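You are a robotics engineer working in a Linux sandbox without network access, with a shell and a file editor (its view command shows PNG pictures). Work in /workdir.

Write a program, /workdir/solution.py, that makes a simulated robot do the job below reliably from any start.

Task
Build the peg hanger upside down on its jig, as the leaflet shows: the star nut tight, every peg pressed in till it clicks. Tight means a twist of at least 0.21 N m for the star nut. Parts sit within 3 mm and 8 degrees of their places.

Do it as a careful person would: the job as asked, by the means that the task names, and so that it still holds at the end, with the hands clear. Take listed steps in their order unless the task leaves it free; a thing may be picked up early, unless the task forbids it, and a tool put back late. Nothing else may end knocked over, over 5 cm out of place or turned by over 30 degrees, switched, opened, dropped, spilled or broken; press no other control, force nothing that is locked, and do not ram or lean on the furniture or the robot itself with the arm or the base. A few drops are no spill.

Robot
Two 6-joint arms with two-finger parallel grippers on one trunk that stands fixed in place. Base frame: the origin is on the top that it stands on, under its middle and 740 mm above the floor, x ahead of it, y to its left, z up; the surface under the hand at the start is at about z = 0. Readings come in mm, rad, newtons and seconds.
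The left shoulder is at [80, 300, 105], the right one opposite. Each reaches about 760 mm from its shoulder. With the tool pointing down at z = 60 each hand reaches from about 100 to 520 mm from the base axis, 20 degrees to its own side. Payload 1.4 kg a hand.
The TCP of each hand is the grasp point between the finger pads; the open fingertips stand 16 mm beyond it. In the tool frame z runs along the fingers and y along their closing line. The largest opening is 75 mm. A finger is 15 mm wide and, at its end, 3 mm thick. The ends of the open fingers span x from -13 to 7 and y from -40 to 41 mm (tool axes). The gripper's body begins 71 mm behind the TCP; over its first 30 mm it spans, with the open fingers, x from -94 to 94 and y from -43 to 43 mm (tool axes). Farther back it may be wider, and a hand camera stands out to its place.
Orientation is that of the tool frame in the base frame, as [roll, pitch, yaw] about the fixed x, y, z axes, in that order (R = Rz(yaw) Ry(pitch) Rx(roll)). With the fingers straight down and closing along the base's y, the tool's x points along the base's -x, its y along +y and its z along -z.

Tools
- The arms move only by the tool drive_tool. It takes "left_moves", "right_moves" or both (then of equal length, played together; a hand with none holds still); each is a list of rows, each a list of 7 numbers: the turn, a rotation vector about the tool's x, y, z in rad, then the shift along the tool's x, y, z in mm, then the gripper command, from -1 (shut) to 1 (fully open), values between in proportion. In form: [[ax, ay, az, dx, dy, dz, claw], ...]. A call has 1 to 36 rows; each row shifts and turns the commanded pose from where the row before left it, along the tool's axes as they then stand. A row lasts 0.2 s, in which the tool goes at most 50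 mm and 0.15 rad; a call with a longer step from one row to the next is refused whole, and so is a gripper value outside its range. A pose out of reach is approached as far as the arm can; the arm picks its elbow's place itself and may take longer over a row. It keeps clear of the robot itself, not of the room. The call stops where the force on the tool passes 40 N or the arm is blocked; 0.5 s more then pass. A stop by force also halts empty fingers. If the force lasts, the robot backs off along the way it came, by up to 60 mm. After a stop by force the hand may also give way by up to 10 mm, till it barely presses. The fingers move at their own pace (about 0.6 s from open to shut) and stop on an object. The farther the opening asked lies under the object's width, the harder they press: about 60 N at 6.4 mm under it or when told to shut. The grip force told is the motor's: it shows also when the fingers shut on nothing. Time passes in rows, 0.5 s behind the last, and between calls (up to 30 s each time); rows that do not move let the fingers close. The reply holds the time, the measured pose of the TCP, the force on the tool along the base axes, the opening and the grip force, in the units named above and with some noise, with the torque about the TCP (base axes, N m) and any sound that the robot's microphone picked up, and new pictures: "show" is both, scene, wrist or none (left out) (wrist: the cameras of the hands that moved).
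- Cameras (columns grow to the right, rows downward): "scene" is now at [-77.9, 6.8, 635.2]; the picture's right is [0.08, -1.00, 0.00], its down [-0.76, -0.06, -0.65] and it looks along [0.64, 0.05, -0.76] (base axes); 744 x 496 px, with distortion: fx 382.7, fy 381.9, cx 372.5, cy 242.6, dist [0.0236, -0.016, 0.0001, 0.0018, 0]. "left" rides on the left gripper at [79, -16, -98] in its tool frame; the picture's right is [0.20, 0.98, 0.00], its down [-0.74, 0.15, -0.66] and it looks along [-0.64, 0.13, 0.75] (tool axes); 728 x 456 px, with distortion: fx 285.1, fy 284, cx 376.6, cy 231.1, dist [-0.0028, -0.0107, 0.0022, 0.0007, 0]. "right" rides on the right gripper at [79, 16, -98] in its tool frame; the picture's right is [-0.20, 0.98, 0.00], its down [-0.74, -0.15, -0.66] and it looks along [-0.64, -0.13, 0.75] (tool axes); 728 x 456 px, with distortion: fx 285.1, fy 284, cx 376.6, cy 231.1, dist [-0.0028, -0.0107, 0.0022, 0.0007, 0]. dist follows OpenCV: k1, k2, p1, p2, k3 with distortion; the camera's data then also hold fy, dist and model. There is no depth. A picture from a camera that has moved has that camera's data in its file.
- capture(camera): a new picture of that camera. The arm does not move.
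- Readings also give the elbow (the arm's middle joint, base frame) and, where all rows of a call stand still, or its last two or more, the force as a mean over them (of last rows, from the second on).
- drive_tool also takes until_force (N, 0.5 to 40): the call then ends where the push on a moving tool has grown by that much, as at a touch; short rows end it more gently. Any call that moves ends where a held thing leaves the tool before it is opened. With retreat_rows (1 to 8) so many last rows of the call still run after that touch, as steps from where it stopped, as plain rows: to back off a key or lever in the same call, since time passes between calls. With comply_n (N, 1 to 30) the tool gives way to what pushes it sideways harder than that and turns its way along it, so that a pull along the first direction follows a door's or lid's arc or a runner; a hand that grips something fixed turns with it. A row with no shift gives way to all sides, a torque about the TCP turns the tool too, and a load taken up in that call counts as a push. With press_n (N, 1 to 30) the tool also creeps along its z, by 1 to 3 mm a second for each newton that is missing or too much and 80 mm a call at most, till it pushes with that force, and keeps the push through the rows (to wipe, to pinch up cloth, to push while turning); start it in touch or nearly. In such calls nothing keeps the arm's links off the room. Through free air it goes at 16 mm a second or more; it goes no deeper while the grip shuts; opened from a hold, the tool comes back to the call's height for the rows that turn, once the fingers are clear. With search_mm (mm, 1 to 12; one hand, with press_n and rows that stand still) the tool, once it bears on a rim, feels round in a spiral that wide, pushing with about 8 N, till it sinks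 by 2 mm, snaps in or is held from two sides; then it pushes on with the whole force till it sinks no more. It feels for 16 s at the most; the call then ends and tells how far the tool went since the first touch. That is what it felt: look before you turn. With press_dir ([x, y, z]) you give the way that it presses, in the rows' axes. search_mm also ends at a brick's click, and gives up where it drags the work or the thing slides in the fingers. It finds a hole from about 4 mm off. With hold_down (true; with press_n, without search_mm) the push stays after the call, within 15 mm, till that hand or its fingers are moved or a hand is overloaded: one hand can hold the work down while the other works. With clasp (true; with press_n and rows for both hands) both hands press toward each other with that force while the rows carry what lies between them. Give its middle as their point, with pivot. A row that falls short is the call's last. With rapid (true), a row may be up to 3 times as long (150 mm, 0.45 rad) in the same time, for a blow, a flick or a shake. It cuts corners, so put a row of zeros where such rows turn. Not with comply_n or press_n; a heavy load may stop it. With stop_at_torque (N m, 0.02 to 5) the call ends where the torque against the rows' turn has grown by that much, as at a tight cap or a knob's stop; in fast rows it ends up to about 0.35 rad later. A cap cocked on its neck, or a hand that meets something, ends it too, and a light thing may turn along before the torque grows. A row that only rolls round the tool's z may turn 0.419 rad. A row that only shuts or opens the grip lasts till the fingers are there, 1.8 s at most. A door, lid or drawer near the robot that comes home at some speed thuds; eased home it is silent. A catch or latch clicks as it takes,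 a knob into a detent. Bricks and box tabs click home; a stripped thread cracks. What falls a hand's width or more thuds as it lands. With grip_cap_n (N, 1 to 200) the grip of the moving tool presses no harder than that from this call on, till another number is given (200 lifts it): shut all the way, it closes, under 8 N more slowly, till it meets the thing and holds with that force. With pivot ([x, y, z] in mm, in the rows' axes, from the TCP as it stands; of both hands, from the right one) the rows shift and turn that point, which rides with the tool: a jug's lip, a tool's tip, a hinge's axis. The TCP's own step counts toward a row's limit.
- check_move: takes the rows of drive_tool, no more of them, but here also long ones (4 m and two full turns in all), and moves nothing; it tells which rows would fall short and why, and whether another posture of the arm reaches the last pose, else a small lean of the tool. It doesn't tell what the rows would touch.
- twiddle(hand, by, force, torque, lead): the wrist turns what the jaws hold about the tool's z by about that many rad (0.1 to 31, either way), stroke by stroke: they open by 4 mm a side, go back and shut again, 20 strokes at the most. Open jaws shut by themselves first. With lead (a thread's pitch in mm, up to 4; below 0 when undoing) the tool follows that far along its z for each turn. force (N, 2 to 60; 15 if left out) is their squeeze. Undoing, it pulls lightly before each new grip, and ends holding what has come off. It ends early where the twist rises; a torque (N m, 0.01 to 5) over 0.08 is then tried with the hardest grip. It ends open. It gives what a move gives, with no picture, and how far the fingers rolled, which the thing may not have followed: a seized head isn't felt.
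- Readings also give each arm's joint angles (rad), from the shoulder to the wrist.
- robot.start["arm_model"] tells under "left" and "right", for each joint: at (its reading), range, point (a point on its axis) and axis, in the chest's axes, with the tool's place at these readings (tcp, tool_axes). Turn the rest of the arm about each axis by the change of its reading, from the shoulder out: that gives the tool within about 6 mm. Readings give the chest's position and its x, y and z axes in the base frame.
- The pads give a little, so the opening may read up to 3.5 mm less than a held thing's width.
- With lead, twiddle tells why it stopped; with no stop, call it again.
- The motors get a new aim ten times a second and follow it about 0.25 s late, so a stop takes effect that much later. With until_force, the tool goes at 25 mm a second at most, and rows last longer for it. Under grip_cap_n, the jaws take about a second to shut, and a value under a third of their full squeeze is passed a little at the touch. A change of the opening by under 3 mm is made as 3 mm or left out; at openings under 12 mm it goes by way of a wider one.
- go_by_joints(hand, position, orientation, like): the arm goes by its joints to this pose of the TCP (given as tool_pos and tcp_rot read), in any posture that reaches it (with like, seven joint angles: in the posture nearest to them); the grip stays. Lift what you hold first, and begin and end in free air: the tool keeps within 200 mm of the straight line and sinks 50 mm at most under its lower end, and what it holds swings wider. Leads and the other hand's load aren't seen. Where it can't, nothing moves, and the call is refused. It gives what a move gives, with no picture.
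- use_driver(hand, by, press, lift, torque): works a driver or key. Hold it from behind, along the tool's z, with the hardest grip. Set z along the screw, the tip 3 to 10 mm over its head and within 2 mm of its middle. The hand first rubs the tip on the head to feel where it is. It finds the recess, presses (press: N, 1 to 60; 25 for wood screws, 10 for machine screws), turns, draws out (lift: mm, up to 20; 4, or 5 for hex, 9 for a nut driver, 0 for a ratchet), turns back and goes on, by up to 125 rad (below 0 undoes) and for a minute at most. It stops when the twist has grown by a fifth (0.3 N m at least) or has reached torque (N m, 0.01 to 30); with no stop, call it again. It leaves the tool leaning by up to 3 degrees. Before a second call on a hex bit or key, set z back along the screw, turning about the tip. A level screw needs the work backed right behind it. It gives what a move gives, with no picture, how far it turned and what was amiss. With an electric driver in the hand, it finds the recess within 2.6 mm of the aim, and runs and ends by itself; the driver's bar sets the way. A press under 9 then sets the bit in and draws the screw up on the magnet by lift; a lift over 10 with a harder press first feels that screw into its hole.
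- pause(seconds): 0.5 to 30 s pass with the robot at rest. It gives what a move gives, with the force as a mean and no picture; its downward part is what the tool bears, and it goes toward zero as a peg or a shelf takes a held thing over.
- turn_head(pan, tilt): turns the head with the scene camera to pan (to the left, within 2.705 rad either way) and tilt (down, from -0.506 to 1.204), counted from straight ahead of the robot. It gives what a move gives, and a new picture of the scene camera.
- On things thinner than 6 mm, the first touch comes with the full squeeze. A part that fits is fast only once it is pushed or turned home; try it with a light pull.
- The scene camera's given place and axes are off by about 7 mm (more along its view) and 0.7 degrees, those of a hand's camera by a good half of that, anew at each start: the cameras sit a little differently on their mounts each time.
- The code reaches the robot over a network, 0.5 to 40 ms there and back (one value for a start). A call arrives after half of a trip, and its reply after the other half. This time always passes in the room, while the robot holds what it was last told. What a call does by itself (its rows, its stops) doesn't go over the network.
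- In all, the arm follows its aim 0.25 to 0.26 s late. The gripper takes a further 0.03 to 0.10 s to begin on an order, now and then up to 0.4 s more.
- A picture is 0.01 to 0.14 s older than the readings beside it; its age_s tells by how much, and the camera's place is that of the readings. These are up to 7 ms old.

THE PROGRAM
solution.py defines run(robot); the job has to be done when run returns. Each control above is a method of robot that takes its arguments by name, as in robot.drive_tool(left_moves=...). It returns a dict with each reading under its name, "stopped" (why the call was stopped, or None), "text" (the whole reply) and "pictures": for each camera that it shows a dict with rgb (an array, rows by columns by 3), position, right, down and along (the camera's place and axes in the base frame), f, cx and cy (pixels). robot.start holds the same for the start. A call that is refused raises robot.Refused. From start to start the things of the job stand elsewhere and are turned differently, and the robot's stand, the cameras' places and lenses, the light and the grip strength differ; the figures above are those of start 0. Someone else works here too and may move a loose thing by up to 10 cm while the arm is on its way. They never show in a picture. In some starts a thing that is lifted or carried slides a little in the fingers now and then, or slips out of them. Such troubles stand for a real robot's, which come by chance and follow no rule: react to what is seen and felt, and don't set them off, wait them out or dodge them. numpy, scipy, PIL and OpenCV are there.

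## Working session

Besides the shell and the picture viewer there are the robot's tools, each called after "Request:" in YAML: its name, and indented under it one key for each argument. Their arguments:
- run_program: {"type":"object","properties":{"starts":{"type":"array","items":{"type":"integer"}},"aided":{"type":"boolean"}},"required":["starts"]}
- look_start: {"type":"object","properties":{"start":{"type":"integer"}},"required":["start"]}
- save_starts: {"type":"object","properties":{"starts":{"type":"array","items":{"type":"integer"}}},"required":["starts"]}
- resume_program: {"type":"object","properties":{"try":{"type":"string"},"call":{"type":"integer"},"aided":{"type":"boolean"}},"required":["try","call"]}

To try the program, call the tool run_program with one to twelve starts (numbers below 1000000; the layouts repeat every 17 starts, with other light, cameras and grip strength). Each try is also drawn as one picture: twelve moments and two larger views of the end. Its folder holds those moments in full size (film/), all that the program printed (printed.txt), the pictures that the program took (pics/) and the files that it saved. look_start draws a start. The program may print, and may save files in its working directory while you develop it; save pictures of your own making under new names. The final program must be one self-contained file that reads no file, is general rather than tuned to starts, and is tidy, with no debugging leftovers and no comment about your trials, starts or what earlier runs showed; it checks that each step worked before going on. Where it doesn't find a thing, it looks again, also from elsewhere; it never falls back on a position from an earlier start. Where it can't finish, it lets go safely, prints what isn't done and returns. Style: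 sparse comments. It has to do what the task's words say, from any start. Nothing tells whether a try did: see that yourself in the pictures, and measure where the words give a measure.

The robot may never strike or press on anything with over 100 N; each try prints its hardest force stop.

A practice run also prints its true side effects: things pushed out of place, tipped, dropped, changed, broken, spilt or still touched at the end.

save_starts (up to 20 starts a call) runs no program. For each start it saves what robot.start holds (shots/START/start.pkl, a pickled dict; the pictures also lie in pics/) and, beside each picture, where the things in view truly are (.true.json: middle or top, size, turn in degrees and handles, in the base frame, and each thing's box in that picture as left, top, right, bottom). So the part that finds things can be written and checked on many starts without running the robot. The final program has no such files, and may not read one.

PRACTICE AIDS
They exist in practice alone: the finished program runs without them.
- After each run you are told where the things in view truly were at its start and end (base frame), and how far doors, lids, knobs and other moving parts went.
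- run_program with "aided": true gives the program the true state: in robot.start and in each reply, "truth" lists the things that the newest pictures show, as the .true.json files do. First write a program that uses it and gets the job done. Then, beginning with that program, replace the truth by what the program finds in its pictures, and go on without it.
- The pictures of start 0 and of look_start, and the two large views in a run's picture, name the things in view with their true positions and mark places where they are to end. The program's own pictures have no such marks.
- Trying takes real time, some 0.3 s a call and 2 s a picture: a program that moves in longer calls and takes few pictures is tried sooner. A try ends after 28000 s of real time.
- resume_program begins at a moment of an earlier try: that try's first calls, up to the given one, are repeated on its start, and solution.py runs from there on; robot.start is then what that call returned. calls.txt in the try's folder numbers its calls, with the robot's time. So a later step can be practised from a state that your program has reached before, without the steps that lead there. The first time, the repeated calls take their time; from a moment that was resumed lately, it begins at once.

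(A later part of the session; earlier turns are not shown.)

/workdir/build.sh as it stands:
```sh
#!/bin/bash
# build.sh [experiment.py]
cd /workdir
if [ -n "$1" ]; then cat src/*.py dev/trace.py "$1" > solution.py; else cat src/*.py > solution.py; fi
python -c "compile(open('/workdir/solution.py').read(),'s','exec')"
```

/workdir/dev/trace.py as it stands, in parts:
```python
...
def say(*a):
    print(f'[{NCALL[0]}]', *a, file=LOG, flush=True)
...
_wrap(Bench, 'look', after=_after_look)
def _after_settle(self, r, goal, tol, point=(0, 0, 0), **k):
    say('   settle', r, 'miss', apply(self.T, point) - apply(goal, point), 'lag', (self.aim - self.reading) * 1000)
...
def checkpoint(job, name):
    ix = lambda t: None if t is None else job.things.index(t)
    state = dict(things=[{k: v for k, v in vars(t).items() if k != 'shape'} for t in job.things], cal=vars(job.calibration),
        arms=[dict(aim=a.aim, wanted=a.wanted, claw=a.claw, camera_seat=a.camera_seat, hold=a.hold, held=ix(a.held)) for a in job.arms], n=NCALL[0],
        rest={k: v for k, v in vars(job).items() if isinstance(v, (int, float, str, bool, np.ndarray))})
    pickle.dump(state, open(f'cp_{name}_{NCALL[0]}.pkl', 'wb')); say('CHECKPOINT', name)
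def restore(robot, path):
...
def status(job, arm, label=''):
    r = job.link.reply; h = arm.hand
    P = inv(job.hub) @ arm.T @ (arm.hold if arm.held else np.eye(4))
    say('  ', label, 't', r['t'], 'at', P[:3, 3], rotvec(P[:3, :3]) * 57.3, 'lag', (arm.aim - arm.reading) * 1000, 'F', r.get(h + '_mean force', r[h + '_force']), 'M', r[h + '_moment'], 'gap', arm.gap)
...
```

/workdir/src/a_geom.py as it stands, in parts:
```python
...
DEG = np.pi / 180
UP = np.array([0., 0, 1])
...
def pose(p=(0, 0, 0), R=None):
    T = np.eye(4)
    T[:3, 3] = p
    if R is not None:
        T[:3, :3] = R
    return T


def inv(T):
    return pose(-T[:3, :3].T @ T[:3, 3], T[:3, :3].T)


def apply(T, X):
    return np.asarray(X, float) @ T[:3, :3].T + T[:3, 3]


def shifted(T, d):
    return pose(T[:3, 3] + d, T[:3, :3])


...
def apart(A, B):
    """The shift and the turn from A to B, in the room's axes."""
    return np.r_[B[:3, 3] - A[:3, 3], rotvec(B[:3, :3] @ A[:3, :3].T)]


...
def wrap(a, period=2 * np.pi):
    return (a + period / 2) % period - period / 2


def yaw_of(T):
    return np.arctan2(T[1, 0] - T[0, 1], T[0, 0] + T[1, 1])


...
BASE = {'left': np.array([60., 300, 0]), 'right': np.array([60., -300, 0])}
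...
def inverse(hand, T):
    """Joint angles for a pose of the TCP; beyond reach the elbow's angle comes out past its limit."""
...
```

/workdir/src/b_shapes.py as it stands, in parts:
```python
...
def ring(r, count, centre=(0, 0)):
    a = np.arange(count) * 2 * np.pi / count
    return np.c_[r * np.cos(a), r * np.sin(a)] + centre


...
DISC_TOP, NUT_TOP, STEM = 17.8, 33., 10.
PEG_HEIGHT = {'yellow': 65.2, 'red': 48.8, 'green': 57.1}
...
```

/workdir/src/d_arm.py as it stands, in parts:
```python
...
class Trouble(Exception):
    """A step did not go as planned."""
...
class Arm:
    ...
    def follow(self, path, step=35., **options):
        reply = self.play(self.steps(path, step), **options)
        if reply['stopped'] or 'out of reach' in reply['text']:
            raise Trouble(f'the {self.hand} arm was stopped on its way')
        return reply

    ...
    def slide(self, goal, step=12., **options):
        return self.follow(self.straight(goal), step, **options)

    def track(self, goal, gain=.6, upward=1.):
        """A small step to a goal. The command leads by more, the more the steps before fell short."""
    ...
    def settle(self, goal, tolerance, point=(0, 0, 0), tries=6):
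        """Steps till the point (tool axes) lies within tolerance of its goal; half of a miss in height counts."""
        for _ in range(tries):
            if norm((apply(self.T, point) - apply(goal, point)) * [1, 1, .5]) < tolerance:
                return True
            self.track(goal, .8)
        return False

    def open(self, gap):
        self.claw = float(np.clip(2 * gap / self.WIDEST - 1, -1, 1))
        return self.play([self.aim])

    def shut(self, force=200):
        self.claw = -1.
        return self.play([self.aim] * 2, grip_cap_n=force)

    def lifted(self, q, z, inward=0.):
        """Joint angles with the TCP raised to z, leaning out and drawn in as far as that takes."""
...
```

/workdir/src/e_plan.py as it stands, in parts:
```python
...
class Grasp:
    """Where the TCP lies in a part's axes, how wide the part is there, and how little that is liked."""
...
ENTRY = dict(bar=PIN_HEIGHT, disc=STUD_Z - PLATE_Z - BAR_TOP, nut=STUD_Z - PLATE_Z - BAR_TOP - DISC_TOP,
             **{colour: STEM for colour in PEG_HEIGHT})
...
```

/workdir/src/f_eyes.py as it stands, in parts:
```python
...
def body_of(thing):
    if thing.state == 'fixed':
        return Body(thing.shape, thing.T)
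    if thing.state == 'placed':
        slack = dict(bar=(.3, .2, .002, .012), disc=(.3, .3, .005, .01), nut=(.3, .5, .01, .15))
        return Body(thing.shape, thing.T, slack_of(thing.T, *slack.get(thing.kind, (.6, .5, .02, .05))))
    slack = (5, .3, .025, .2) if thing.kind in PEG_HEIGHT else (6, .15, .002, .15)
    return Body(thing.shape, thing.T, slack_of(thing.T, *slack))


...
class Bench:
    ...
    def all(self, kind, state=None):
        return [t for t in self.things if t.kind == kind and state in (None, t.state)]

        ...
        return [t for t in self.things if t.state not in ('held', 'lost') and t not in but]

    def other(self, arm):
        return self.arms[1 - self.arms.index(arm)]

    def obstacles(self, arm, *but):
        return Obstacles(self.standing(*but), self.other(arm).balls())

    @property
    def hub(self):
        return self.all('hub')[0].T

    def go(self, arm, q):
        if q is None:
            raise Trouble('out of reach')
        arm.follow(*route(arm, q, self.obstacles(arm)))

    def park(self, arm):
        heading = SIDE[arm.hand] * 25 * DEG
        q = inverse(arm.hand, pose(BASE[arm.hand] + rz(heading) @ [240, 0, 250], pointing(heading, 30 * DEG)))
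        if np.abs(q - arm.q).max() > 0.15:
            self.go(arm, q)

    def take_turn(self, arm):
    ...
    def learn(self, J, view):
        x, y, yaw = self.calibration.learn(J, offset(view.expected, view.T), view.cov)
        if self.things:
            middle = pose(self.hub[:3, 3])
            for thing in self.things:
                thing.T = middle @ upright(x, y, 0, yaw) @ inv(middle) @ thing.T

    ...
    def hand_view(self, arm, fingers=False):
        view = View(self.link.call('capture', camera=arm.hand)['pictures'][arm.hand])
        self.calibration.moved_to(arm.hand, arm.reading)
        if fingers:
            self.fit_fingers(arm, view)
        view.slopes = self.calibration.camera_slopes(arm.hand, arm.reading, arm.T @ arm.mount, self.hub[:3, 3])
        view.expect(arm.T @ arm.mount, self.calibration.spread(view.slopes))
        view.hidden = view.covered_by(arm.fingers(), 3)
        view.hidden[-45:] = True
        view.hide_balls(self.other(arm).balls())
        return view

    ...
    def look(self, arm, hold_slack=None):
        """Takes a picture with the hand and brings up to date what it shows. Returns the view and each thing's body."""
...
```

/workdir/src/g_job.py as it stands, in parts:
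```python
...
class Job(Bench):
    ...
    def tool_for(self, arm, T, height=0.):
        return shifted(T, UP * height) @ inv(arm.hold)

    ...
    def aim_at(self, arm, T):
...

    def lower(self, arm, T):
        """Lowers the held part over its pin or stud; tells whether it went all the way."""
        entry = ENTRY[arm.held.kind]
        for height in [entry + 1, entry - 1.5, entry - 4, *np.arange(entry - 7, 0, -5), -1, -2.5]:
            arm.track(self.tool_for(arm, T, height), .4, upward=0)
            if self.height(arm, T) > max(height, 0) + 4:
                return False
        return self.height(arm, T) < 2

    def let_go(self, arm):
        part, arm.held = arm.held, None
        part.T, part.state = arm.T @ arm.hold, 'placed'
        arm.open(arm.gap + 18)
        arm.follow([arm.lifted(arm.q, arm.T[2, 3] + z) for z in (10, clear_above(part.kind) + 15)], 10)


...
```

```bash
cd /workdir; python - <<'EOF'
p='src/f_eyes.py'; s=open(p).read()
s=s.replace("""        slack = dict(bar=(.3, .2, .002, .012), disc=(.3, .3, .005, .01), nut=(.3, .5, .01, .15))""",
"""        slack = dict(hub=(.7, .05, .001, .02), bar=(.7, .2, .002, .02), disc=(.7, .3, .005, .01), nut=(.7, .5, .01, .15))""")
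s=s.replace("""    @property
    def hub(self):
        return self.all('hub')[0].T
""","""    @property
    def hub(self):
        return self.all('hub')[0].T

    @property
    def jig(self):
        return self.all('jig')[0].T
""")
s=s.replace("middle = pose(self.hub[:3, 3])","middle = pose(self.jig[:3, 3])").replace("arm.T @ arm.mount, self.hub[:3, 3])","arm.T @ arm.mount, self.jig[:3, 3])")
open(p,'w').write(s)
p='src/g_job.py'; s=open(p).read()
a=s.index("    def lower(self"); b=s.index("    def let_go")
s=s[:a]+'''    def feel_in(self, arm, T):
        """Dabs the held part on its seat and around it till it sinks in; returns where the seat turned out to be."""
        entry, point = ENTRY[arm.held.kind], apply(arm.hold, UP * -STEM * (arm.held.kind in PEG_HEIGHT))
        for step in np.vstack([(0, 0), ring(1.3, 6), ring(2.5, 10)]):
            S = shifted(T, np.r_[step, 0])
            arm.track(self.tool_for(arm, S, entry + 2.5))
            arm.settle(self.tool_for(arm, S, entry + 2.5), .6, point, 4)
            for depth, gain in ((.5, .5), (3, .2), (5.5, 0)):
                arm.track(self.tool_for(arm, S, entry - depth), gain, upward=0)
            if self.height(arm, T) < entry - 2.8:
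                return shifted(S, (arm.T @ arm.hold - S)[:3, 3] * [.6, .6, 0])
        arm.track(self.tool_for(arm, T, entry + 3))
        raise Trouble(f'the {arm.held.kind} does not go in')

    def lower(self, arm, T):
        """Lowers the held part along its pin or stud as far as it goes."""
        for height in [*np.arange(ENTRY[arm.held.kind] - 8, 0, -5), -1, -2.5]:
            arm.track(self.tool_for(arm, T, height), .2, upward=0)
            if self.height(arm, T) > max(height, 0) + 3.5:
                break
        return self.height(arm, T)

'''+s[b:]
open(p,'w').write(s)
p='dev/trace.py'; s=open(p).read()
s+='''
def assembly(job, label=''):
    J = job.jig
    say('   ASSEMBLY', label, ' '.join(f"{t.kind[:2]}{(inv(J) @ t.T)[:3, 3]}{wrap(yaw_of(inv(J) @ t.T), np.pi / 2 if t.kind != 'nut' else np.pi / 3) * 57.3:.1f}" for t in job.things if t.state == 'placed'))
'''
open(p,'w').write(s)
EOF
cat > dev/e4.py <<'EOF'
def experiment(robot):
    job = restore(robot, '010_start0/cp_nut_208.pkl'); arm = job.arms[1]; nut = arm.held
    job.all('hub')[0].state = 'placed'
    job.look(arm); assembly(job)
    T = job.aim_at(arm, arm.T @ arm.hold); assembly(job)
    T = job.feel_in(arm, T); status(job, arm, 'in')
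    say('lowered', job.lower(arm, T)); status(job, arm, 'low')
    job.let_go(arm); job.look(arm); assembly(job)
    checkpoint(job, 'nut_on')
    job.park(arm); arm = job.arms[0]
    radial = np.arctan2(*(nut.T[:3, 3] - BASE[arm.hand])[1::-1])
    def tool(heading, up=0): return shifted(pose(nut.T[:3, 3]) @ Grasp((0, 0, 12), heading, 20 * DEG, 32).T, UP * up)
    def start(): return radial + 60 * DEG + wrap(yaw_of(nut.T) + 30 * DEG - radial - 60 * DEG + 20 * DEG, 60 * DEG) - 20 * DEG
    arm.open(50)
    job.go(arm, arm.lifted(inverse(arm.hand, tool(radial)), 200)); job.look(arm); assembly(job)
    a = start(); say('start', (a - radial) * 57.3)
    arm.follow([arm.lifted(inverse(arm.hand, tool(radial + (a - radial) * k)), 200) for k in (.3, .6, 1)], 16)
    arm.slide(tool(a, 8), 8); arm.track(tool(a, 4)); arm.track(tool(a))
    for n in range(26):
        arm.settle(tool(a), .7); arm.shut()
        for k in range(1, 7):
            arm.track(tool(a - k * 20 * DEG, -.07 * k - .5), .5, upward=0)
            if k in (2, 4, 6): say('    ', k, apart(tool(a - k * 20 * DEG), arm.T) * [1, 1, 1, 57, 57, 57], job.link.reply['left_moment'], job.link.reply['left_force'], arm.gap)
        arm.open(50); nut.T = shifted(nut.T, -UP * .42)
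        arm.follow([inverse(arm.hand, tool(a - k * 10 * DEG)) for k in range(11, 0, -1)], 16); arm.track(tool(a), .5)
        job.look(arm); assembly(job, n); a = start()
        if n % 4 == 3: checkpoint(job, f'stroke{n}')
        if job.link.reply['t'] > 1e4: break
        if (inv(job.jig) @ nut.T)[2, 3] < 125.6: checkpoint(job, 'near'); break
EOF
./build.sh dev/e4.py
```

```text
(no output)
```

Request:
resume_program:
  try: "010_start0"
  call: 208

```text
start 0: the program ran to its end; ended at 233 s after 6 calls; force stops 0; side effects: hanger nut is still touched; picture: runs/013_start0/film.png
truly, at the start (base frame, mm): hanger arm middle [262.0, 235.0, 9.0], turned 8.0 degrees; hanger arm middle [332.0, 318.0, 9.0], turned 25.0 degrees; hanger arm middle [323.0, 397.0, 9.0], turned -178.0 degrees; hanger arm middle [254.0, 465.0, 9.0], turned -10.0 degrees; lock disc middle [459.0, 315.0, 9.0], turned -89.0 degrees; large yellow peg middle [167.0, -239.0, 43.0], turned -92.0 degrees; small red peg middle [169.0, -187.0, 34.0], turned -92.0 degrees; large yellow peg middle [221.0, -189.0, 43.0], turned -92.0 degrees; small red peg middle [165.0, -290.0, 34.0], turned -92.0 degrees; large yellow peg middle [273.0, -191.0, 43.0], turned -92.0 degrees; small red peg middle [219.0, -241.0, 34.0], turned -92.0 degrees; large yellow peg middle [269.0, -295.0, 43.0], turned -92.0 degrees; small red peg middle [271.0, -243.0, 34.0], turned -92.0 degrees; star nut middle [405.0, -138.0, 17.0], turned -66.0 degrees; green peg middle [217.0, -293.0, 39.0], turned -92.0 degrees; peg stand middle [219.0, -241.0, 8.0], turned -92.0 degrees
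truly, at the end (base frame, mm): hanger arm middle [383.0, 113.0, 102.0], turned 45.0 degrees; hanger arm middle [382.0, -12.0, 102.0], turned -45.0 degrees; hanger arm middle [257.0, 113.0, 102.0], turned 135.0 degrees; hanger arm middle [256.0, -13.0, 102.0], turned -135.0 degrees; lock disc middle [319.0, 49.0, 116.0], turned -78.0 degrees; large yellow peg middle [167.0, -239.0, 43.0], turned -92.0 degrees; small red peg middle [169.0, -187.0, 34.0], turned -92.0 degrees; large yellow peg middle [221.0, -189.0, 43.0], turned -92.0 degrees; small red peg middle [165.0, -290.0, 34.0], turned -92.0 degrees; large yellow peg middle [273.0, -191.0, 43.0], turned -92.0 degrees; small red peg middle [219.0, -241.0, 34.0], turned -92.0 degrees; large yellow peg middle [269.0, -295.0, 43.0], turned -92.0 degrees; small red peg middle [271.0, -243.0, 34.0], turned -92.0 degrees; star nut middle [318.0, 48.0, 159.0], turned -95.0 degrees; green peg middle [217.0, -293.0, 39.0], turned -92.0 degrees; hanger hub middle [319.0, 50.0, 72.0], turned -45.0 degrees
Traceback (most recent call last):
  File "solution.py", line 1648, in run
    experiment(robot)
    ~~~~~~~~~~^^^^^^^
  File "solution.py", line 1662, in experiment
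    T = job.feel_in(arm, T); status(job, arm, 'in')
  File "solution.py", line 1546, in feel_in
    arm.settle(self.tool_for(arm, S, entry + 2.5), .6, point, 4)
    ~~~~~~~~~~^^^^^^^^^^^^^^^^^^^^^^^^^^^^^^^^^^^^^^^^^^^^^^^^^^
  File "solution.py", line 1586, in g
    if after: after(self, r, *a, **k)
              ~~~~~^^^^^^^^^^^^^^^^^^
TypeError: _after_settle() takes from 4 to 5 positional arguments but 6 were given
```

```bash
cd /workdir; egrep -v "track miss|look#|settle|shut" runs/013_start0/trace.txt | cut -c1-250
```

```text
[210]       hold moved (tool axes) [ 0.0  0.0 -0.0] [-0.0 -0.1  0.0] part at [ -0.4  -0.5 143.0] [  0.1  -0.2 -20.0]
[210]    ASSEMBLY  hu[-0.0 -0.0 -0.1]-0.1 ba[ 0.4 27.0 93.7]-0.0 ba[  0.2 -26.3  93.6]0.2 ba[27.1 -0.0 93.5]-0.2 di[ -0.4  -0.5 107.5]-40.1 ba[-27.2   0.2  93.8]0.1
[211]       hold moved (tool axes) [0.0 0.0 0.0] [-0.0  0.0  0.0] part at [ -0.4  -0.5 143.1] [  0.1  -0.2 -20.0]
[212]    ASSEMBLY  hu[-0.1  0.0 -0.1]-0.1 ba[ 0.3 27.0 93.8]-0.0 ba[  0.2 -26.3  93.6]0.2 ba[27.1 -0.0 93.5]-0.2 di[ -0.5  -0.4 107.5]-40.1 ba[-27.2   0.2  93.8]0.1
[214] Traceback (most recent call last):
  File "solution.py", line 1648, in run
    experiment(robot)
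    ~~~~~~~~~~^^^^^^^
  File "solution.py", line 1662, in experiment
    T = job.feel_in(arm, T); status(job, arm, 'in')
  File "solution.py", line 1546, in feel_in
    ~~~~~~~~~~^^^^^^^^^^^^^^^^^^^^^^^^^^^^^^^^^^^^^^^^^^^^^^^^^^
  File "solution.py", line 1586, in g
    if after: after(self, r, *a, **k)
              ~~~~~^^^^^^^^^^^^^^^^^^

[214] real 6
```

```bash
cd /workdir; sed -i 's/def _after_settle(self, r, goal, tol, point=(0, 0, 0), \*\*k)/def _after_settle(self, r, goal, tol, point=(0, 0, 0), *a, **k)/' dev/trace.py; ./build.sh dev/e4.py
```

```text
(no output)
```

Request:
resume_program:
  try: "010_start0"
  call: 208

```text
start 0: the program ran to its end; ended at 590 s after 237 calls; force stops 0; side effects: none; picture: runs/014_start0/film.png
truly, at the start (base frame, mm): hanger arm middle [262.0, 235.0, 9.0], turned 8.0 degrees; hanger arm middle [332.0, 318.0, 9.0], turned 25.0 degrees; hanger arm middle [323.0, 397.0, 9.0], turned -178.0 degrees; hanger arm middle [254.0, 465.0, 9.0], turned -10.0 degrees; lock disc middle [459.0, 315.0, 9.0], turned -89.0 degrees; large yellow peg middle [167.0, -239.0, 43.0], turned -92.0 degrees; small red peg middle [169.0, -187.0, 34.0], turned -92.0 degrees; large yellow peg middle [221.0, -189.0, 43.0], turned -92.0 degrees; small red peg middle [165.0, -290.0, 34.0], turned -92.0 degrees; large yellow peg middle [273.0, -191.0, 43.0], turned -92.0 degrees; small red peg middle [219.0, -241.0, 34.0], turned -92.0 degrees; large yellow peg middle [269.0, -295.0, 43.0], turned -92.0 degrees; small red peg middle [271.0, -243.0, 34.0], turned -92.0 degrees; star nut middle [405.0, -138.0, 17.0], turned -66.0 degrees; green peg middle [217.0, -293.0, 39.0], turned -92.0 degrees; peg stand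 middle [219.0, -241.0, 8.0], turned -92.0 degrees
truly, at the end (base frame, mm): hanger arm middle [387.0, 109.0, 102.0], turned 42.0 degrees; hanger arm middle [380.0, -15.0, 102.0], turned -46.0 degrees; hanger arm middle [260.0, 116.0, 102.0], turned 133.0 degrees; hanger arm middle [255.0, -11.0, 102.0], turned -136.0 degrees; lock disc middle [320.0, 50.0, 116.0], turned -83.0 degrees; large yellow peg middle [167.0, -239.0, 43.0], turned -92.0 degrees; small red peg middle [169.0, -187.0, 34.0], turned -92.0 degrees; large yellow peg middle [221.0, -189.0, 43.0], turned -92.0 degrees; small red peg middle [165.0, -290.0, 34.0], turned -92.0 degrees; large yellow peg middle [273.0, -191.0, 43.0], turned -92.0 degrees; small red peg middle [219.0, -241.0, 34.0], turned -92.0 degrees; large yellow peg middle [269.0, -295.0, 43.0], turned -92.0 degrees; small red peg middle [271.0, -243.0, 34.0], turned -92.0 degrees; star nut middle [320.0, 50.0, 142.0], turned 145.0 degrees; green peg middle [217.0, -293.0, 39.0], turned -92.0 degrees; hanger hub middle [320.0, 50.0, 72.0], turned -49.0 degrees
```

```bash
cd /workdir; egrep -v "track miss|look#|settle|shut" runs/014_start0/trace.txt | cut -c1-250
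```

```text
[210]       hold moved (tool axes) [ 0.0  0.0 -0.0] [-0.0 -0.1  0.0] part at [ -0.4  -0.5 143.0] [  0.1  -0.2 -20.0]
[210]    ASSEMBLY  hu[-0.0 -0.0 -0.1]-0.1 ba[ 0.4 27.0 93.7]-0.0 ba[  0.2 -26.3  93.6]0.2 ba[27.1 -0.0 93.5]-0.2 di[ -0.4  -0.5 107.5]-40.1 ba[-27.2   0.2  93.8]0.1
[211]       hold moved (tool axes) [0.0 0.0 0.0] [-0.0  0.0  0.0] part at [ -0.4  -0.5 143.1] [  0.1  -0.2 -20.0]
[212]    ASSEMBLY  hu[-0.1  0.0 -0.1]-0.1 ba[ 0.3 27.0 93.8]-0.0 ba[  0.2 -26.3  93.6]0.2 ba[27.1 -0.0 93.5]-0.2 di[ -0.5  -0.4 107.5]-40.1 ba[-27.2   0.2  93.8]0.1
[217]    in t 234.8 at [  1.1   0.3 134.2] [  0.1  -0.2 -19.9] lag [ 1.1  0.9  2.4 -3.9 -0.8 -2.8] F [1.9, 1.7, 0.9] M [-0.03, 0.02, 0.0] gap 31.8
[219] lowered 8.568372620761451
[219]    low t 236.2 at [  0.4   0.6 132.8] [  0.2  -0.4 -19.9] lag [  1.5   8.8  13.9 -17.4  -2.9  -3.4] F [1.6, 1.8, 5.2] M [-0.2, 0.22, 0.04] gap 31.9
[222]    ASSEMBLY  hu[-0.1  0.0 -0.1]-0.1 ba[-0.8 27.0 93.7]-0.3 ba[ -0.5 -27.0  93.7]0.4 ba[26.6 -0.2 93.4]-0.1 di[  0.0  -0.2 107.6]-40.1 nu[  0.7   0.2 132.3]-21.1 ba[-27.2   0.2  93.8]0.1
[222] CHECKPOINT nut_on
[226]    ASSEMBLY  hu[-0.3 -0.2 -0.1]0.2 ba[-0.8 27.0 93.7]-0.3 ba[ -0.5 -27.2  93.7]0.2 ba[26.3 -0.8 93.5]-0.1 di[  0.2  -0.7 107.6]-40.0 nu[  0.1  -1.3 132.0]-20.5 ba[-26.8  -0.0  93.8]-0.2
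[226] start 36.9440451645072
[233]      2 [-0.4 -0.4 -0.6  0.0 -0.2  0.4] [-0.02, 0.06, 0.08] [-5.5, 5.5, -0.2] 32.5
[235]      4 [-0.9 -0.0 -0.9 -0.3  0.1  0.2] [0.01, -0.09, 0.14] [-6.9, 3.1, 0.0] 32.5
[237]      6 [-2.0 -0.0 -0.7 -0.1  0.3 -0.1] [0.07, -0.04, 0.13] [2.4, -3.1, 2.9] 32.5
[241]    ASSEMBLY 0 hu[ 0.1 -0.2 -0.1]-3.5 ba[ 2.1 26.8 93.9]-0.0 ba[ -1.9 -27.1  93.6]0.1 ba[26.7 -2.2 93.6]-2.0 di[  0.3  -1.1 107.6]-40.0 nu[  1.2  -1.3 131.7]-19.4 ba[-27.0   1.8  93.7]0.1
[249]      2 [-0.6 -0.1 -0.8 -0.2  0.0  0.2] [-0.03, -0.03, 0.15] [-6.3, 4.5, -0.1] 31.8
[251]      4 [-1.9 -0.9 -1.1 -0.0  0.2 -0.1] [-0.02, -0.02, 0.12] [-6.7, 4.7, -0.3] 31.8
[253]      6 [-2.3 -0.1 -1.0  0.0  0.7 -0.2] [0.01, -0.12, 0.1] [-4.8, 1.4, 0.0] 31.8
[257]    ASSEMBLY 1 hu[ 0.0 -0.1 -0.1]-3.7 ba[ 2.1 26.9 93.9]-0.2 ba[ -2.1 -27.2  93.6]0.1 ba[26.9 -2.4 93.6]-1.8 di[  0.3  -0.9 107.6]-40.0 nu[  1.4  -1.2 131.2]-19.9 ba[-27.0   2.1  93.7]0.1
[260]      2 [ 0.1 -1.0 -0.5  0.1  0.2  0.4] [-0.05, 0.03, 0.09] [-0.1, -2.2, 0.5] 31.6
[262]      4 [-1.3 -1.4 -1.0 -0.1  0.2 -0.3] [-0.03, -0.01, 0.12] [-3.8, 1.4, -0.1] 31.6
[264]      6 [-2.3 -0.6 -0.6 -0.0  0.5 -0.2] [0.13, 0.04, 0.12] [5.6, -6.1, 5.1] 31.6
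[268]    ASSEMBLY 2 hu[ 0.1 -0.3 -0.1]-3.5 ba[ 2.1 26.7 94.0]-0.3 ba[ -2.0 -27.1  93.6]0.1 ba[27.0 -2.4 93.6]-2.1 di[  0.5  -0.9 107.6]-40.0 nu[  1.3  -1.5 130.8]-20.4 ba[-27.0   1.8  93.7]-0.0
[271]      2 [ 0.0 -0.9  0.2 -0.2 -0.0  0.2] [-0.03, 0.13, 0.1] [1.7, -1.2, 2.6] 32.5
[273]      4 [-2.0 -1.6 -0.1 -0.3  0.1 -0.1] [0.01, 0.09, 0.1] [-5.5, 3.9, 0.0] 32.5
[275]      6 [-2.9 -0.3  0.4 -0.2  0.6  0.1] [0.06, -0.13, 0.11] [0.2, -2.2, -0.1] 32.5
[279]    ASSEMBLY 3 hu[ 0.3 -0.2 -0.0]-3.5 ba[ 2.4 26.8 94.0]-0.2 ba[ -1.8 -27.0  93.7]0.1 ba[27.1 -2.3 93.7]-2.1 di[  0.8  -0.7 107.7]-40.0 nu[  1.7  -1.4 130.4]-20.0 ba[-26.5   2.1  93.7]0.4
[279] CHECKPOINT stroke3
[284]      2 [-0.8 -0.3 -0.0 -0.1  0.1 -0.0] [0.27, 0.18, 0.11] [4.8, -7.1, 5.6] 31.9
[286]      4 [-1.7 -0.8 -0.5  0.0  0.2 -0.3] [0.1, -0.06, 0.13] [-4.9, 1.9, 0.9] 31.9
[288]      6 [-2.3 -0.3 -0.3 -0.0  0.5  0.1] [0.04, -0.08, 0.12] [-4.7, 0.9, 0.5] 31.9
[292]    ASSEMBLY 4 hu[-0.0 -0.2 -0.0]-3.7 ba[ 2.1 26.7 94.1]-0.4 ba[ -2.2 -27.0  93.7]0.1 ba[27.0 -2.5 93.7]-2.3 di[  0.4  -0.6 107.7]-40.0 nu[  1.4  -1.4 130.0]-19.8 ba[-27.1   2.1  93.8]0.1
[296]      2 [-0.1 -0.9 -0.3  0.2  0.0  0.2] [0.02, 0.13, 0.07] [0.2, -0.5, 2.1] 31.8
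[298]      4 [-1.5 -1.0 -0.6 -0.1  0.1  0.3] [0.02, 0.02, 0.11] [-1.7, 0.1, -0.4] 31.8
[300]      6 [-2.4 -0.2 -0.5 -0.3  0.7 -0.4] [-0.04, -0.11, 0.02] [-8.4, 5.1, -0.3] 31.8
[304]    ASSEMBLY 5 hu[-0.1 -0.3 -0.1]-3.4 ba[ 1.9 26.5 94.0]-0.4 ba[ -2.1 -27.0  93.7]0.1 ba[27.0 -2.5 93.7]-2.4 di[  0.6  -0.7 107.7]-40.0 nu[  1.2  -1.4 129.5]-19.9 ba[-27.1   1.8  93.7]-0.1
[312]      2 [-0.3  0.3  0.1 -0.1  0.0  0.0] [0.2, 0.09, 0.11] [4.1, -5.2, 5.2] 32.2
[314]      4 [-1.1  0.0 -0.3 -0.0  0.3  0.1] [0.05, -0.2, 0.1] [0.6, -3.5, 3.3] 32.2
[316]      6 [-1.8  0.2 -0.2  0.2  0.5 -0.1] [-0.05, -0.14, 0.02] [-4.1, 1.7, -1.1] 32.2
[320]    ASSEMBLY 6 hu[ 0.3 -0.2 -0.1]-3.7 ba[ 2.3 26.5 94.0]-0.6 ba[ -1.9 -26.9  93.6]0.3 ba[27.1 -2.3 93.6]-2.5 di[  1.0  -0.7 107.6]-40.0 nu[  1.7  -1.3 129.0]-19.7 ba[-26.6   1.9  93.7]0.2
[325]      2 [-0.0 -1.3 -0.3 -0.2 -0.1  0.4] [0.15, 0.03, 0.15] [-3.7, 1.0, 0.1] 31.6
[327]      4 [-1.2 -1.6 -0.5 -0.1  0.3 -0.3] [-0.04, -0.17, 0.07] [-9.0, 3.5, -0.8] 31.6
[329]      6 [-2.8 -0.4 -0.3 -0.2  0.5  0.1] [-0.03, -0.06, 0.07] [-3.6, 0.3, -0.4] 31.6
[333]    ASSEMBLY 7 hu[ 0.1 -0.2 -0.0]-3.6 ba[ 2.1 26.9 94.1]-1.0 ba[ -2.1 -26.9  93.7]0.0 ba[27.0 -2.3 93.7]-2.8 di[  0.7  -0.6 107.7]-40.0 nu[  1.4  -1.2 128.8]-20.0 ba[-27.1   2.0  93.8]0.0
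[333] CHECKPOINT stroke7
[338]      2 [ 0.1 -0.5 -0.2 -0.0 -0.0  0.2] [0.04, 0.0, 0.1] [1.1, -1.3, 1.0] 31.8
[340]      4 [-1.1 -1.2 -0.5 -0.2  0.3  0.1] [0.05, -0.24, 0.13] [-8.3, 3.7, -0.4] 31.8
[342]      6 [-2.1 -0.6 -0.2 -0.3  0.5  0.2] [-0.03, -0.01, 0.13] [3.0, -3.5, 2.4] 31.8
[346]    ASSEMBLY 8 hu[ 0.3 -0.2 -0.1]-3.6 ba[ 2.3 26.9 94.0]-1.0 ba[ -1.9 -26.7  93.7]0.1 ba[27.1 -2.3 93.7]-2.8 di[  0.9  -0.8 107.7]-40.0 nu[  1.7  -1.5 128.2]-19.8 ba[-26.8   2.1  93.8]0.3
[351]      2 [-1.0 -1.2  0.6 -0.2 -0.2 -0.0] [0.14, 0.2, 0.02] [4.7, -3.3, 3.9] 32.2
[353]      4 [-1.3 -1.2  0.1 -0.3  0.3 -0.3] [0.03, -0.1, 0.08] [-5.1, 1.8, 0.1] 32.2
[355]      6 [-2.4 -0.4  0.4 -0.3  0.6  0.1] [0.03, -0.11, 0.05] [-4.8, -0.2, 0.1] 32.2
[359]    ASSEMBLY 9 hu[ 0.0 -0.3 -0.1]-3.5 ba[ 1.9 26.7 94.0]-1.1 ba[ -2.1 -26.8  93.7]0.1 ba[27.1 -2.5 93.7]-2.8 di[  0.6  -0.7 107.7]-40.0 nu[  1.4  -1.5 127.8]-18.9 ba[-27.1   1.9  93.8]0.1
[364]      2 [ 0.1 -0.6 -0.2 -0.1  0.1  0.3] [0.16, 0.16, 0.09] [-0.1, -0.8, 1.4] 31.8
[366]      4 [-1.3 -1.1 -0.3 -0.3  0.1 -0.3] [0.08, 0.02, 0.1] [-3.3, 1.2, 0.0] 31.8
[368]      6 [-2.4 -0.2 -0.2  0.0  0.5 -0.1] [-0.01, -0.05, 0.09] [1.3, -1.8, 1.3] 31.8
[372]    ASSEMBLY 10 hu[ 0.2 -0.2 -0.1]-3.7 ba[ 2.2 26.9 94.1]-1.1 ba[ -2.0 -26.6  93.7]0.1 ba[27.1 -2.2 93.7]-3.1 di[  0.8  -0.6 107.7]-40.0 nu[  1.7  -1.3 127.5]-18.6 ba[-26.8   2.1  93.8]0.2
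[377]      2 [ 0.2 -1.0 -0.7  0.1  0.2  0.2] [0.12, -0.02, 0.06] [1.0, -2.6, 1.0] 31.6
[379]      4 [-1.5 -1.0 -0.6 -0.4 -0.2  0.0] [0.17, 0.06, 0.07] [-1.7, -1.8, 0.8] 31.6
[381]      6 [-2.1 -0.7 -0.4 -0.1  0.6 -0.3] [-0.01, -0.05, 0.05] [-5.1, 0.5, 0.3] 31.6
[385]    ASSEMBLY 11 hu[ 0.0 -0.4 -0.0]-3.6 ba[ 2.1 26.8 94.1]-1.2 ba[ -2.2 -26.8  93.7]0.1 ba[27.1 -2.3 93.7]-3.2 di[  0.7  -0.8 107.8]-40.0 nu[  1.4  -1.5 127.1]-19.3 ba[-26.9   1.9  93.8]0.1
[385] CHECKPOINT stroke11
[394]      2 [ 0.8 -0.5 -0.6 -0.2 -0.1  0.1] [0.03, -0.03, 0.09] [-5.2, 2.7, 0.4] 32.5
[396]      4 [-1.1 -1.6 -0.4 -0.2  0.1 -0.3] [0.05, -0.04, 0.12] [1.1, -1.5, 1.1] 32.5
[398]      6 [-3.0 -0.4 -0.5 -0.1  0.6  0.2] [-0.01, -0.09, 0.09] [-6.0, 1.8, -0.7] 32.5
[402]    ASSEMBLY 12 hu[ 0.2 -0.2 -0.1]-3.7 ba[ 2.2 26.9 94.0]-1.4 ba[ -2.0 -26.7  93.7]0.1 ba[27.2 -2.3 93.7]-3.3 di[  0.9  -0.6 107.7]-40.0 nu[  1.5  -1.3 126.6]-18.4 ba[-26.7   2.1  93.8]0.0
[406]      2 [ 0.5 -1.3 -0.2  0.0 -0.0 -0.2] [0.05, 0.03, 0.05] [0.7, -2.4, 0.7] 31.8
[408]      4 [-1.4 -1.7  0.1 -0.6 -0.0 -0.2] [0.01, -0.01, 0.13] [2.6, -4.5, 3.4] 31.8
[410]      6 [-2.9 -1.1 -0.2 -0.1  0.5  0.0] [-0.07, -0.07, 0.08] [-3.9, 1.4, 0.0] 31.8
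[414]    ASSEMBLY 13 hu[ 0.1 -0.1 -0.0]-3.6 ba[ 2.0 27.1 94.1]-1.6 ba[ -2.2 -26.7  93.8]0.2 ba[27.1 -2.2 93.7]-3.3 di[  0.7  -0.5 107.8]-40.0 nu[  1.5  -1.3 126.2]-19.2 ba[-26.8   2.1  93.8]0.1
[420]      2 [ 0.2 -1.1 -0.7  0.1  0.0  0.2] [-0.06, 0.04, 0.15] [0.2, -1.4, 0.0] 31.6
[422]      4 [-1.0 -1.4 -0.9 -0.3  0.1 -0.1] [0.09, 0.04, 0.06] [-3.9, 1.8, 0.2] 31.6
[424]      6 [-2.6 -0.5 -1.0 -0.3  0.5 -0.5] [0.02, -0.04, 0.05] [-5.2, 1.6, 0.6] 31.6
[428]    ASSEMBLY 14 hu[ 0.1 -0.3 -0.1]-3.5 ba[ 1.8 26.8 94.0]-1.6 ba[ -2.1 -26.8  93.8]-0.4 ba[27.0 -2.2 93.7]-3.5 di[  0.1  -0.7 107.7]-40.0 nu[  1.4  -1.5 125.8]-19.0 ba[-27.1   1.9  93.8]-0.6
[437]      2 [ 1.2 -1.4 -0.4  0.0  0.0  0.1] [0.09, 0.05, 0.06] [1.2, -2.8, 1.1] 32.4
[439]      4 [-1.5 -1.4 -0.2 -0.5 -0.2 -0.2] [0.07, 0.0, 0.12] [-7.3, 1.9, -0.2] 32.5
[441]      6 [-2.9 -0.7 -0.4 -0.1  0.6 -0.3] [-0.01, -0.13, 0.09] [-6.5, 1.4, 0.5] 32.5
[445]    ASSEMBLY 15 hu[ 0.2 -0.3 -0.1]-3.5 ba[ 2.0 26.9 94.0]-1.6 ba[ -2.0 -26.7  93.8]-0.9 ba[27.2 -2.2 93.7]-3.5 di[  0.2  -0.7 107.7]-40.0 nu[  1.5  -1.3 125.4]-18.9 ba[-26.9   1.9  93.8]-0.7
[445] CHECKPOINT stroke15
[445] CHECKPOINT near
[445] real 635
```

```bash
cd /workdir; cat > dev/e5.py <<'EOF'
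def experiment(robot):
    job = restore(robot, '014_start0/cp_near_445.pkl'); arm = job.arms[0]; nut = job.all('nut')[0]
    radial = np.arctan2(*(nut.T[:3, 3] - BASE[arm.hand])[1::-1])
    def tool(heading, up=0): return shifted(pose(nut.T[:3, 3]) @ Grasp((0, 0, 12), heading, 20 * DEG, 32).T, UP * up)
    def start(): return radial + 60 * DEG + wrap(yaw_of(nut.T) + 30 * DEG - radial - 60 * DEG + 20 * DEG, 60 * DEG) - 20 * DEG
    a = start(); done = 0
    for n in range(4):
        arm.settle(tool(a), .7); arm.shut()
        for k in range(3, 121, 3):
            r = arm.track(tool(a - k * DEG, -.5), 0, upward=0)
            say('    ', n, k, apart(tool(a - k * DEG), arm.T) * [1, 1, 1, 57, 57, 57], r['left_moment'], arm.gap)
            if r['left_moment'][2] > .3 and not done: checkpoint(job, 'snug'); done = 1
            if r['left_moment'][2] > 1.2 or 'crack' in r['text']: done = 2; break
        arm.open(50)
        if done == 2: break
        arm.follow([inverse(arm.hand, tool(a - k * 10 * DEG)) for k in range(11, 0, -1)], 16); arm.track(tool(a), .5)
        job.look(arm); assembly(job, n); a = start()
    job.look(arm); assembly(job, n)
EOF
./build.sh dev/e5.py
```

```text
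(no output)
```

Request:
resume_program:
  try: "014_start0"
  call: 445

```text
start 0: the program ran to its end; ended at 708 s after 145 calls; force stops 0; side effects: none; picture: runs/015_start0/film.png
truly, at the start (base frame, mm): hanger arm middle [262.0, 235.0, 9.0], turned 8.0 degrees; hanger arm middle [332.0, 318.0, 9.0], turned 25.0 degrees; hanger arm middle [323.0, 397.0, 9.0], turned -178.0 degrees; hanger arm middle [254.0, 465.0, 9.0], turned -10.0 degrees; lock disc middle [459.0, 315.0, 9.0], turned -89.0 degrees; large yellow peg middle [167.0, -239.0, 43.0], turned -92.0 degrees; small red peg middle [169.0, -187.0, 34.0], turned -92.0 degrees; large yellow peg middle [221.0, -189.0, 43.0], turned -92.0 degrees; small red peg middle [165.0, -290.0, 34.0], turned -92.0 degrees; large yellow peg middle [273.0, -191.0, 43.0], turned -92.0 degrees; small red peg middle [219.0, -241.0, 34.0], turned -92.0 degrees; large yellow peg middle [269.0, -295.0, 43.0], turned -92.0 degrees; small red peg middle [271.0, -243.0, 34.0], turned -92.0 degrees; star nut middle [405.0, -138.0, 17.0], turned -66.0 degrees; green peg middle [217.0, -293.0, 39.0], turned -92.0 degrees; peg stand middle [219.0, -241.0, 8.0], turned -92.0 degrees
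truly, at the end (base frame, mm): hanger arm middle [378.0, 117.0, 102.0], turned 50.0 degrees; hanger arm middle [388.0, -7.0, 102.0], turned -38.0 degrees; hanger arm middle [252.0, 107.0, 102.0], turned 141.0 degrees; hanger arm middle [263.0, -19.0, 102.0], turned -129.0 degrees; lock disc middle [320.0, 50.0, 116.0], turned -76.0 degrees; large yellow peg middle [167.0, -239.0, 43.0], turned -92.0 degrees; small red peg middle [169.0, -187.0, 34.0], turned -92.0 degrees; large yellow peg middle [221.0, -189.0, 43.0], turned -92.0 degrees; small red peg middle [165.0, -290.0, 34.0], turned -92.0 degrees; large yellow peg middle [273.0, -191.0, 43.0], turned -92.0 degrees; small red peg middle [219.0, -241.0, 34.0], turned -92.0 degrees; large yellow peg middle [269.0, -295.0, 43.0], turned -92.0 degrees; small red peg middle [271.0, -243.0, 34.0], turned -92.0 degrees; star nut middle [320.0, 50.0, 141.0], turned -162.0 degrees; green peg middle [217.0, -293.0, 39.0], turned -92.0 degrees; hanger hub middle [320.0, 50.0, 72.0], turned -41.0 degrees
```

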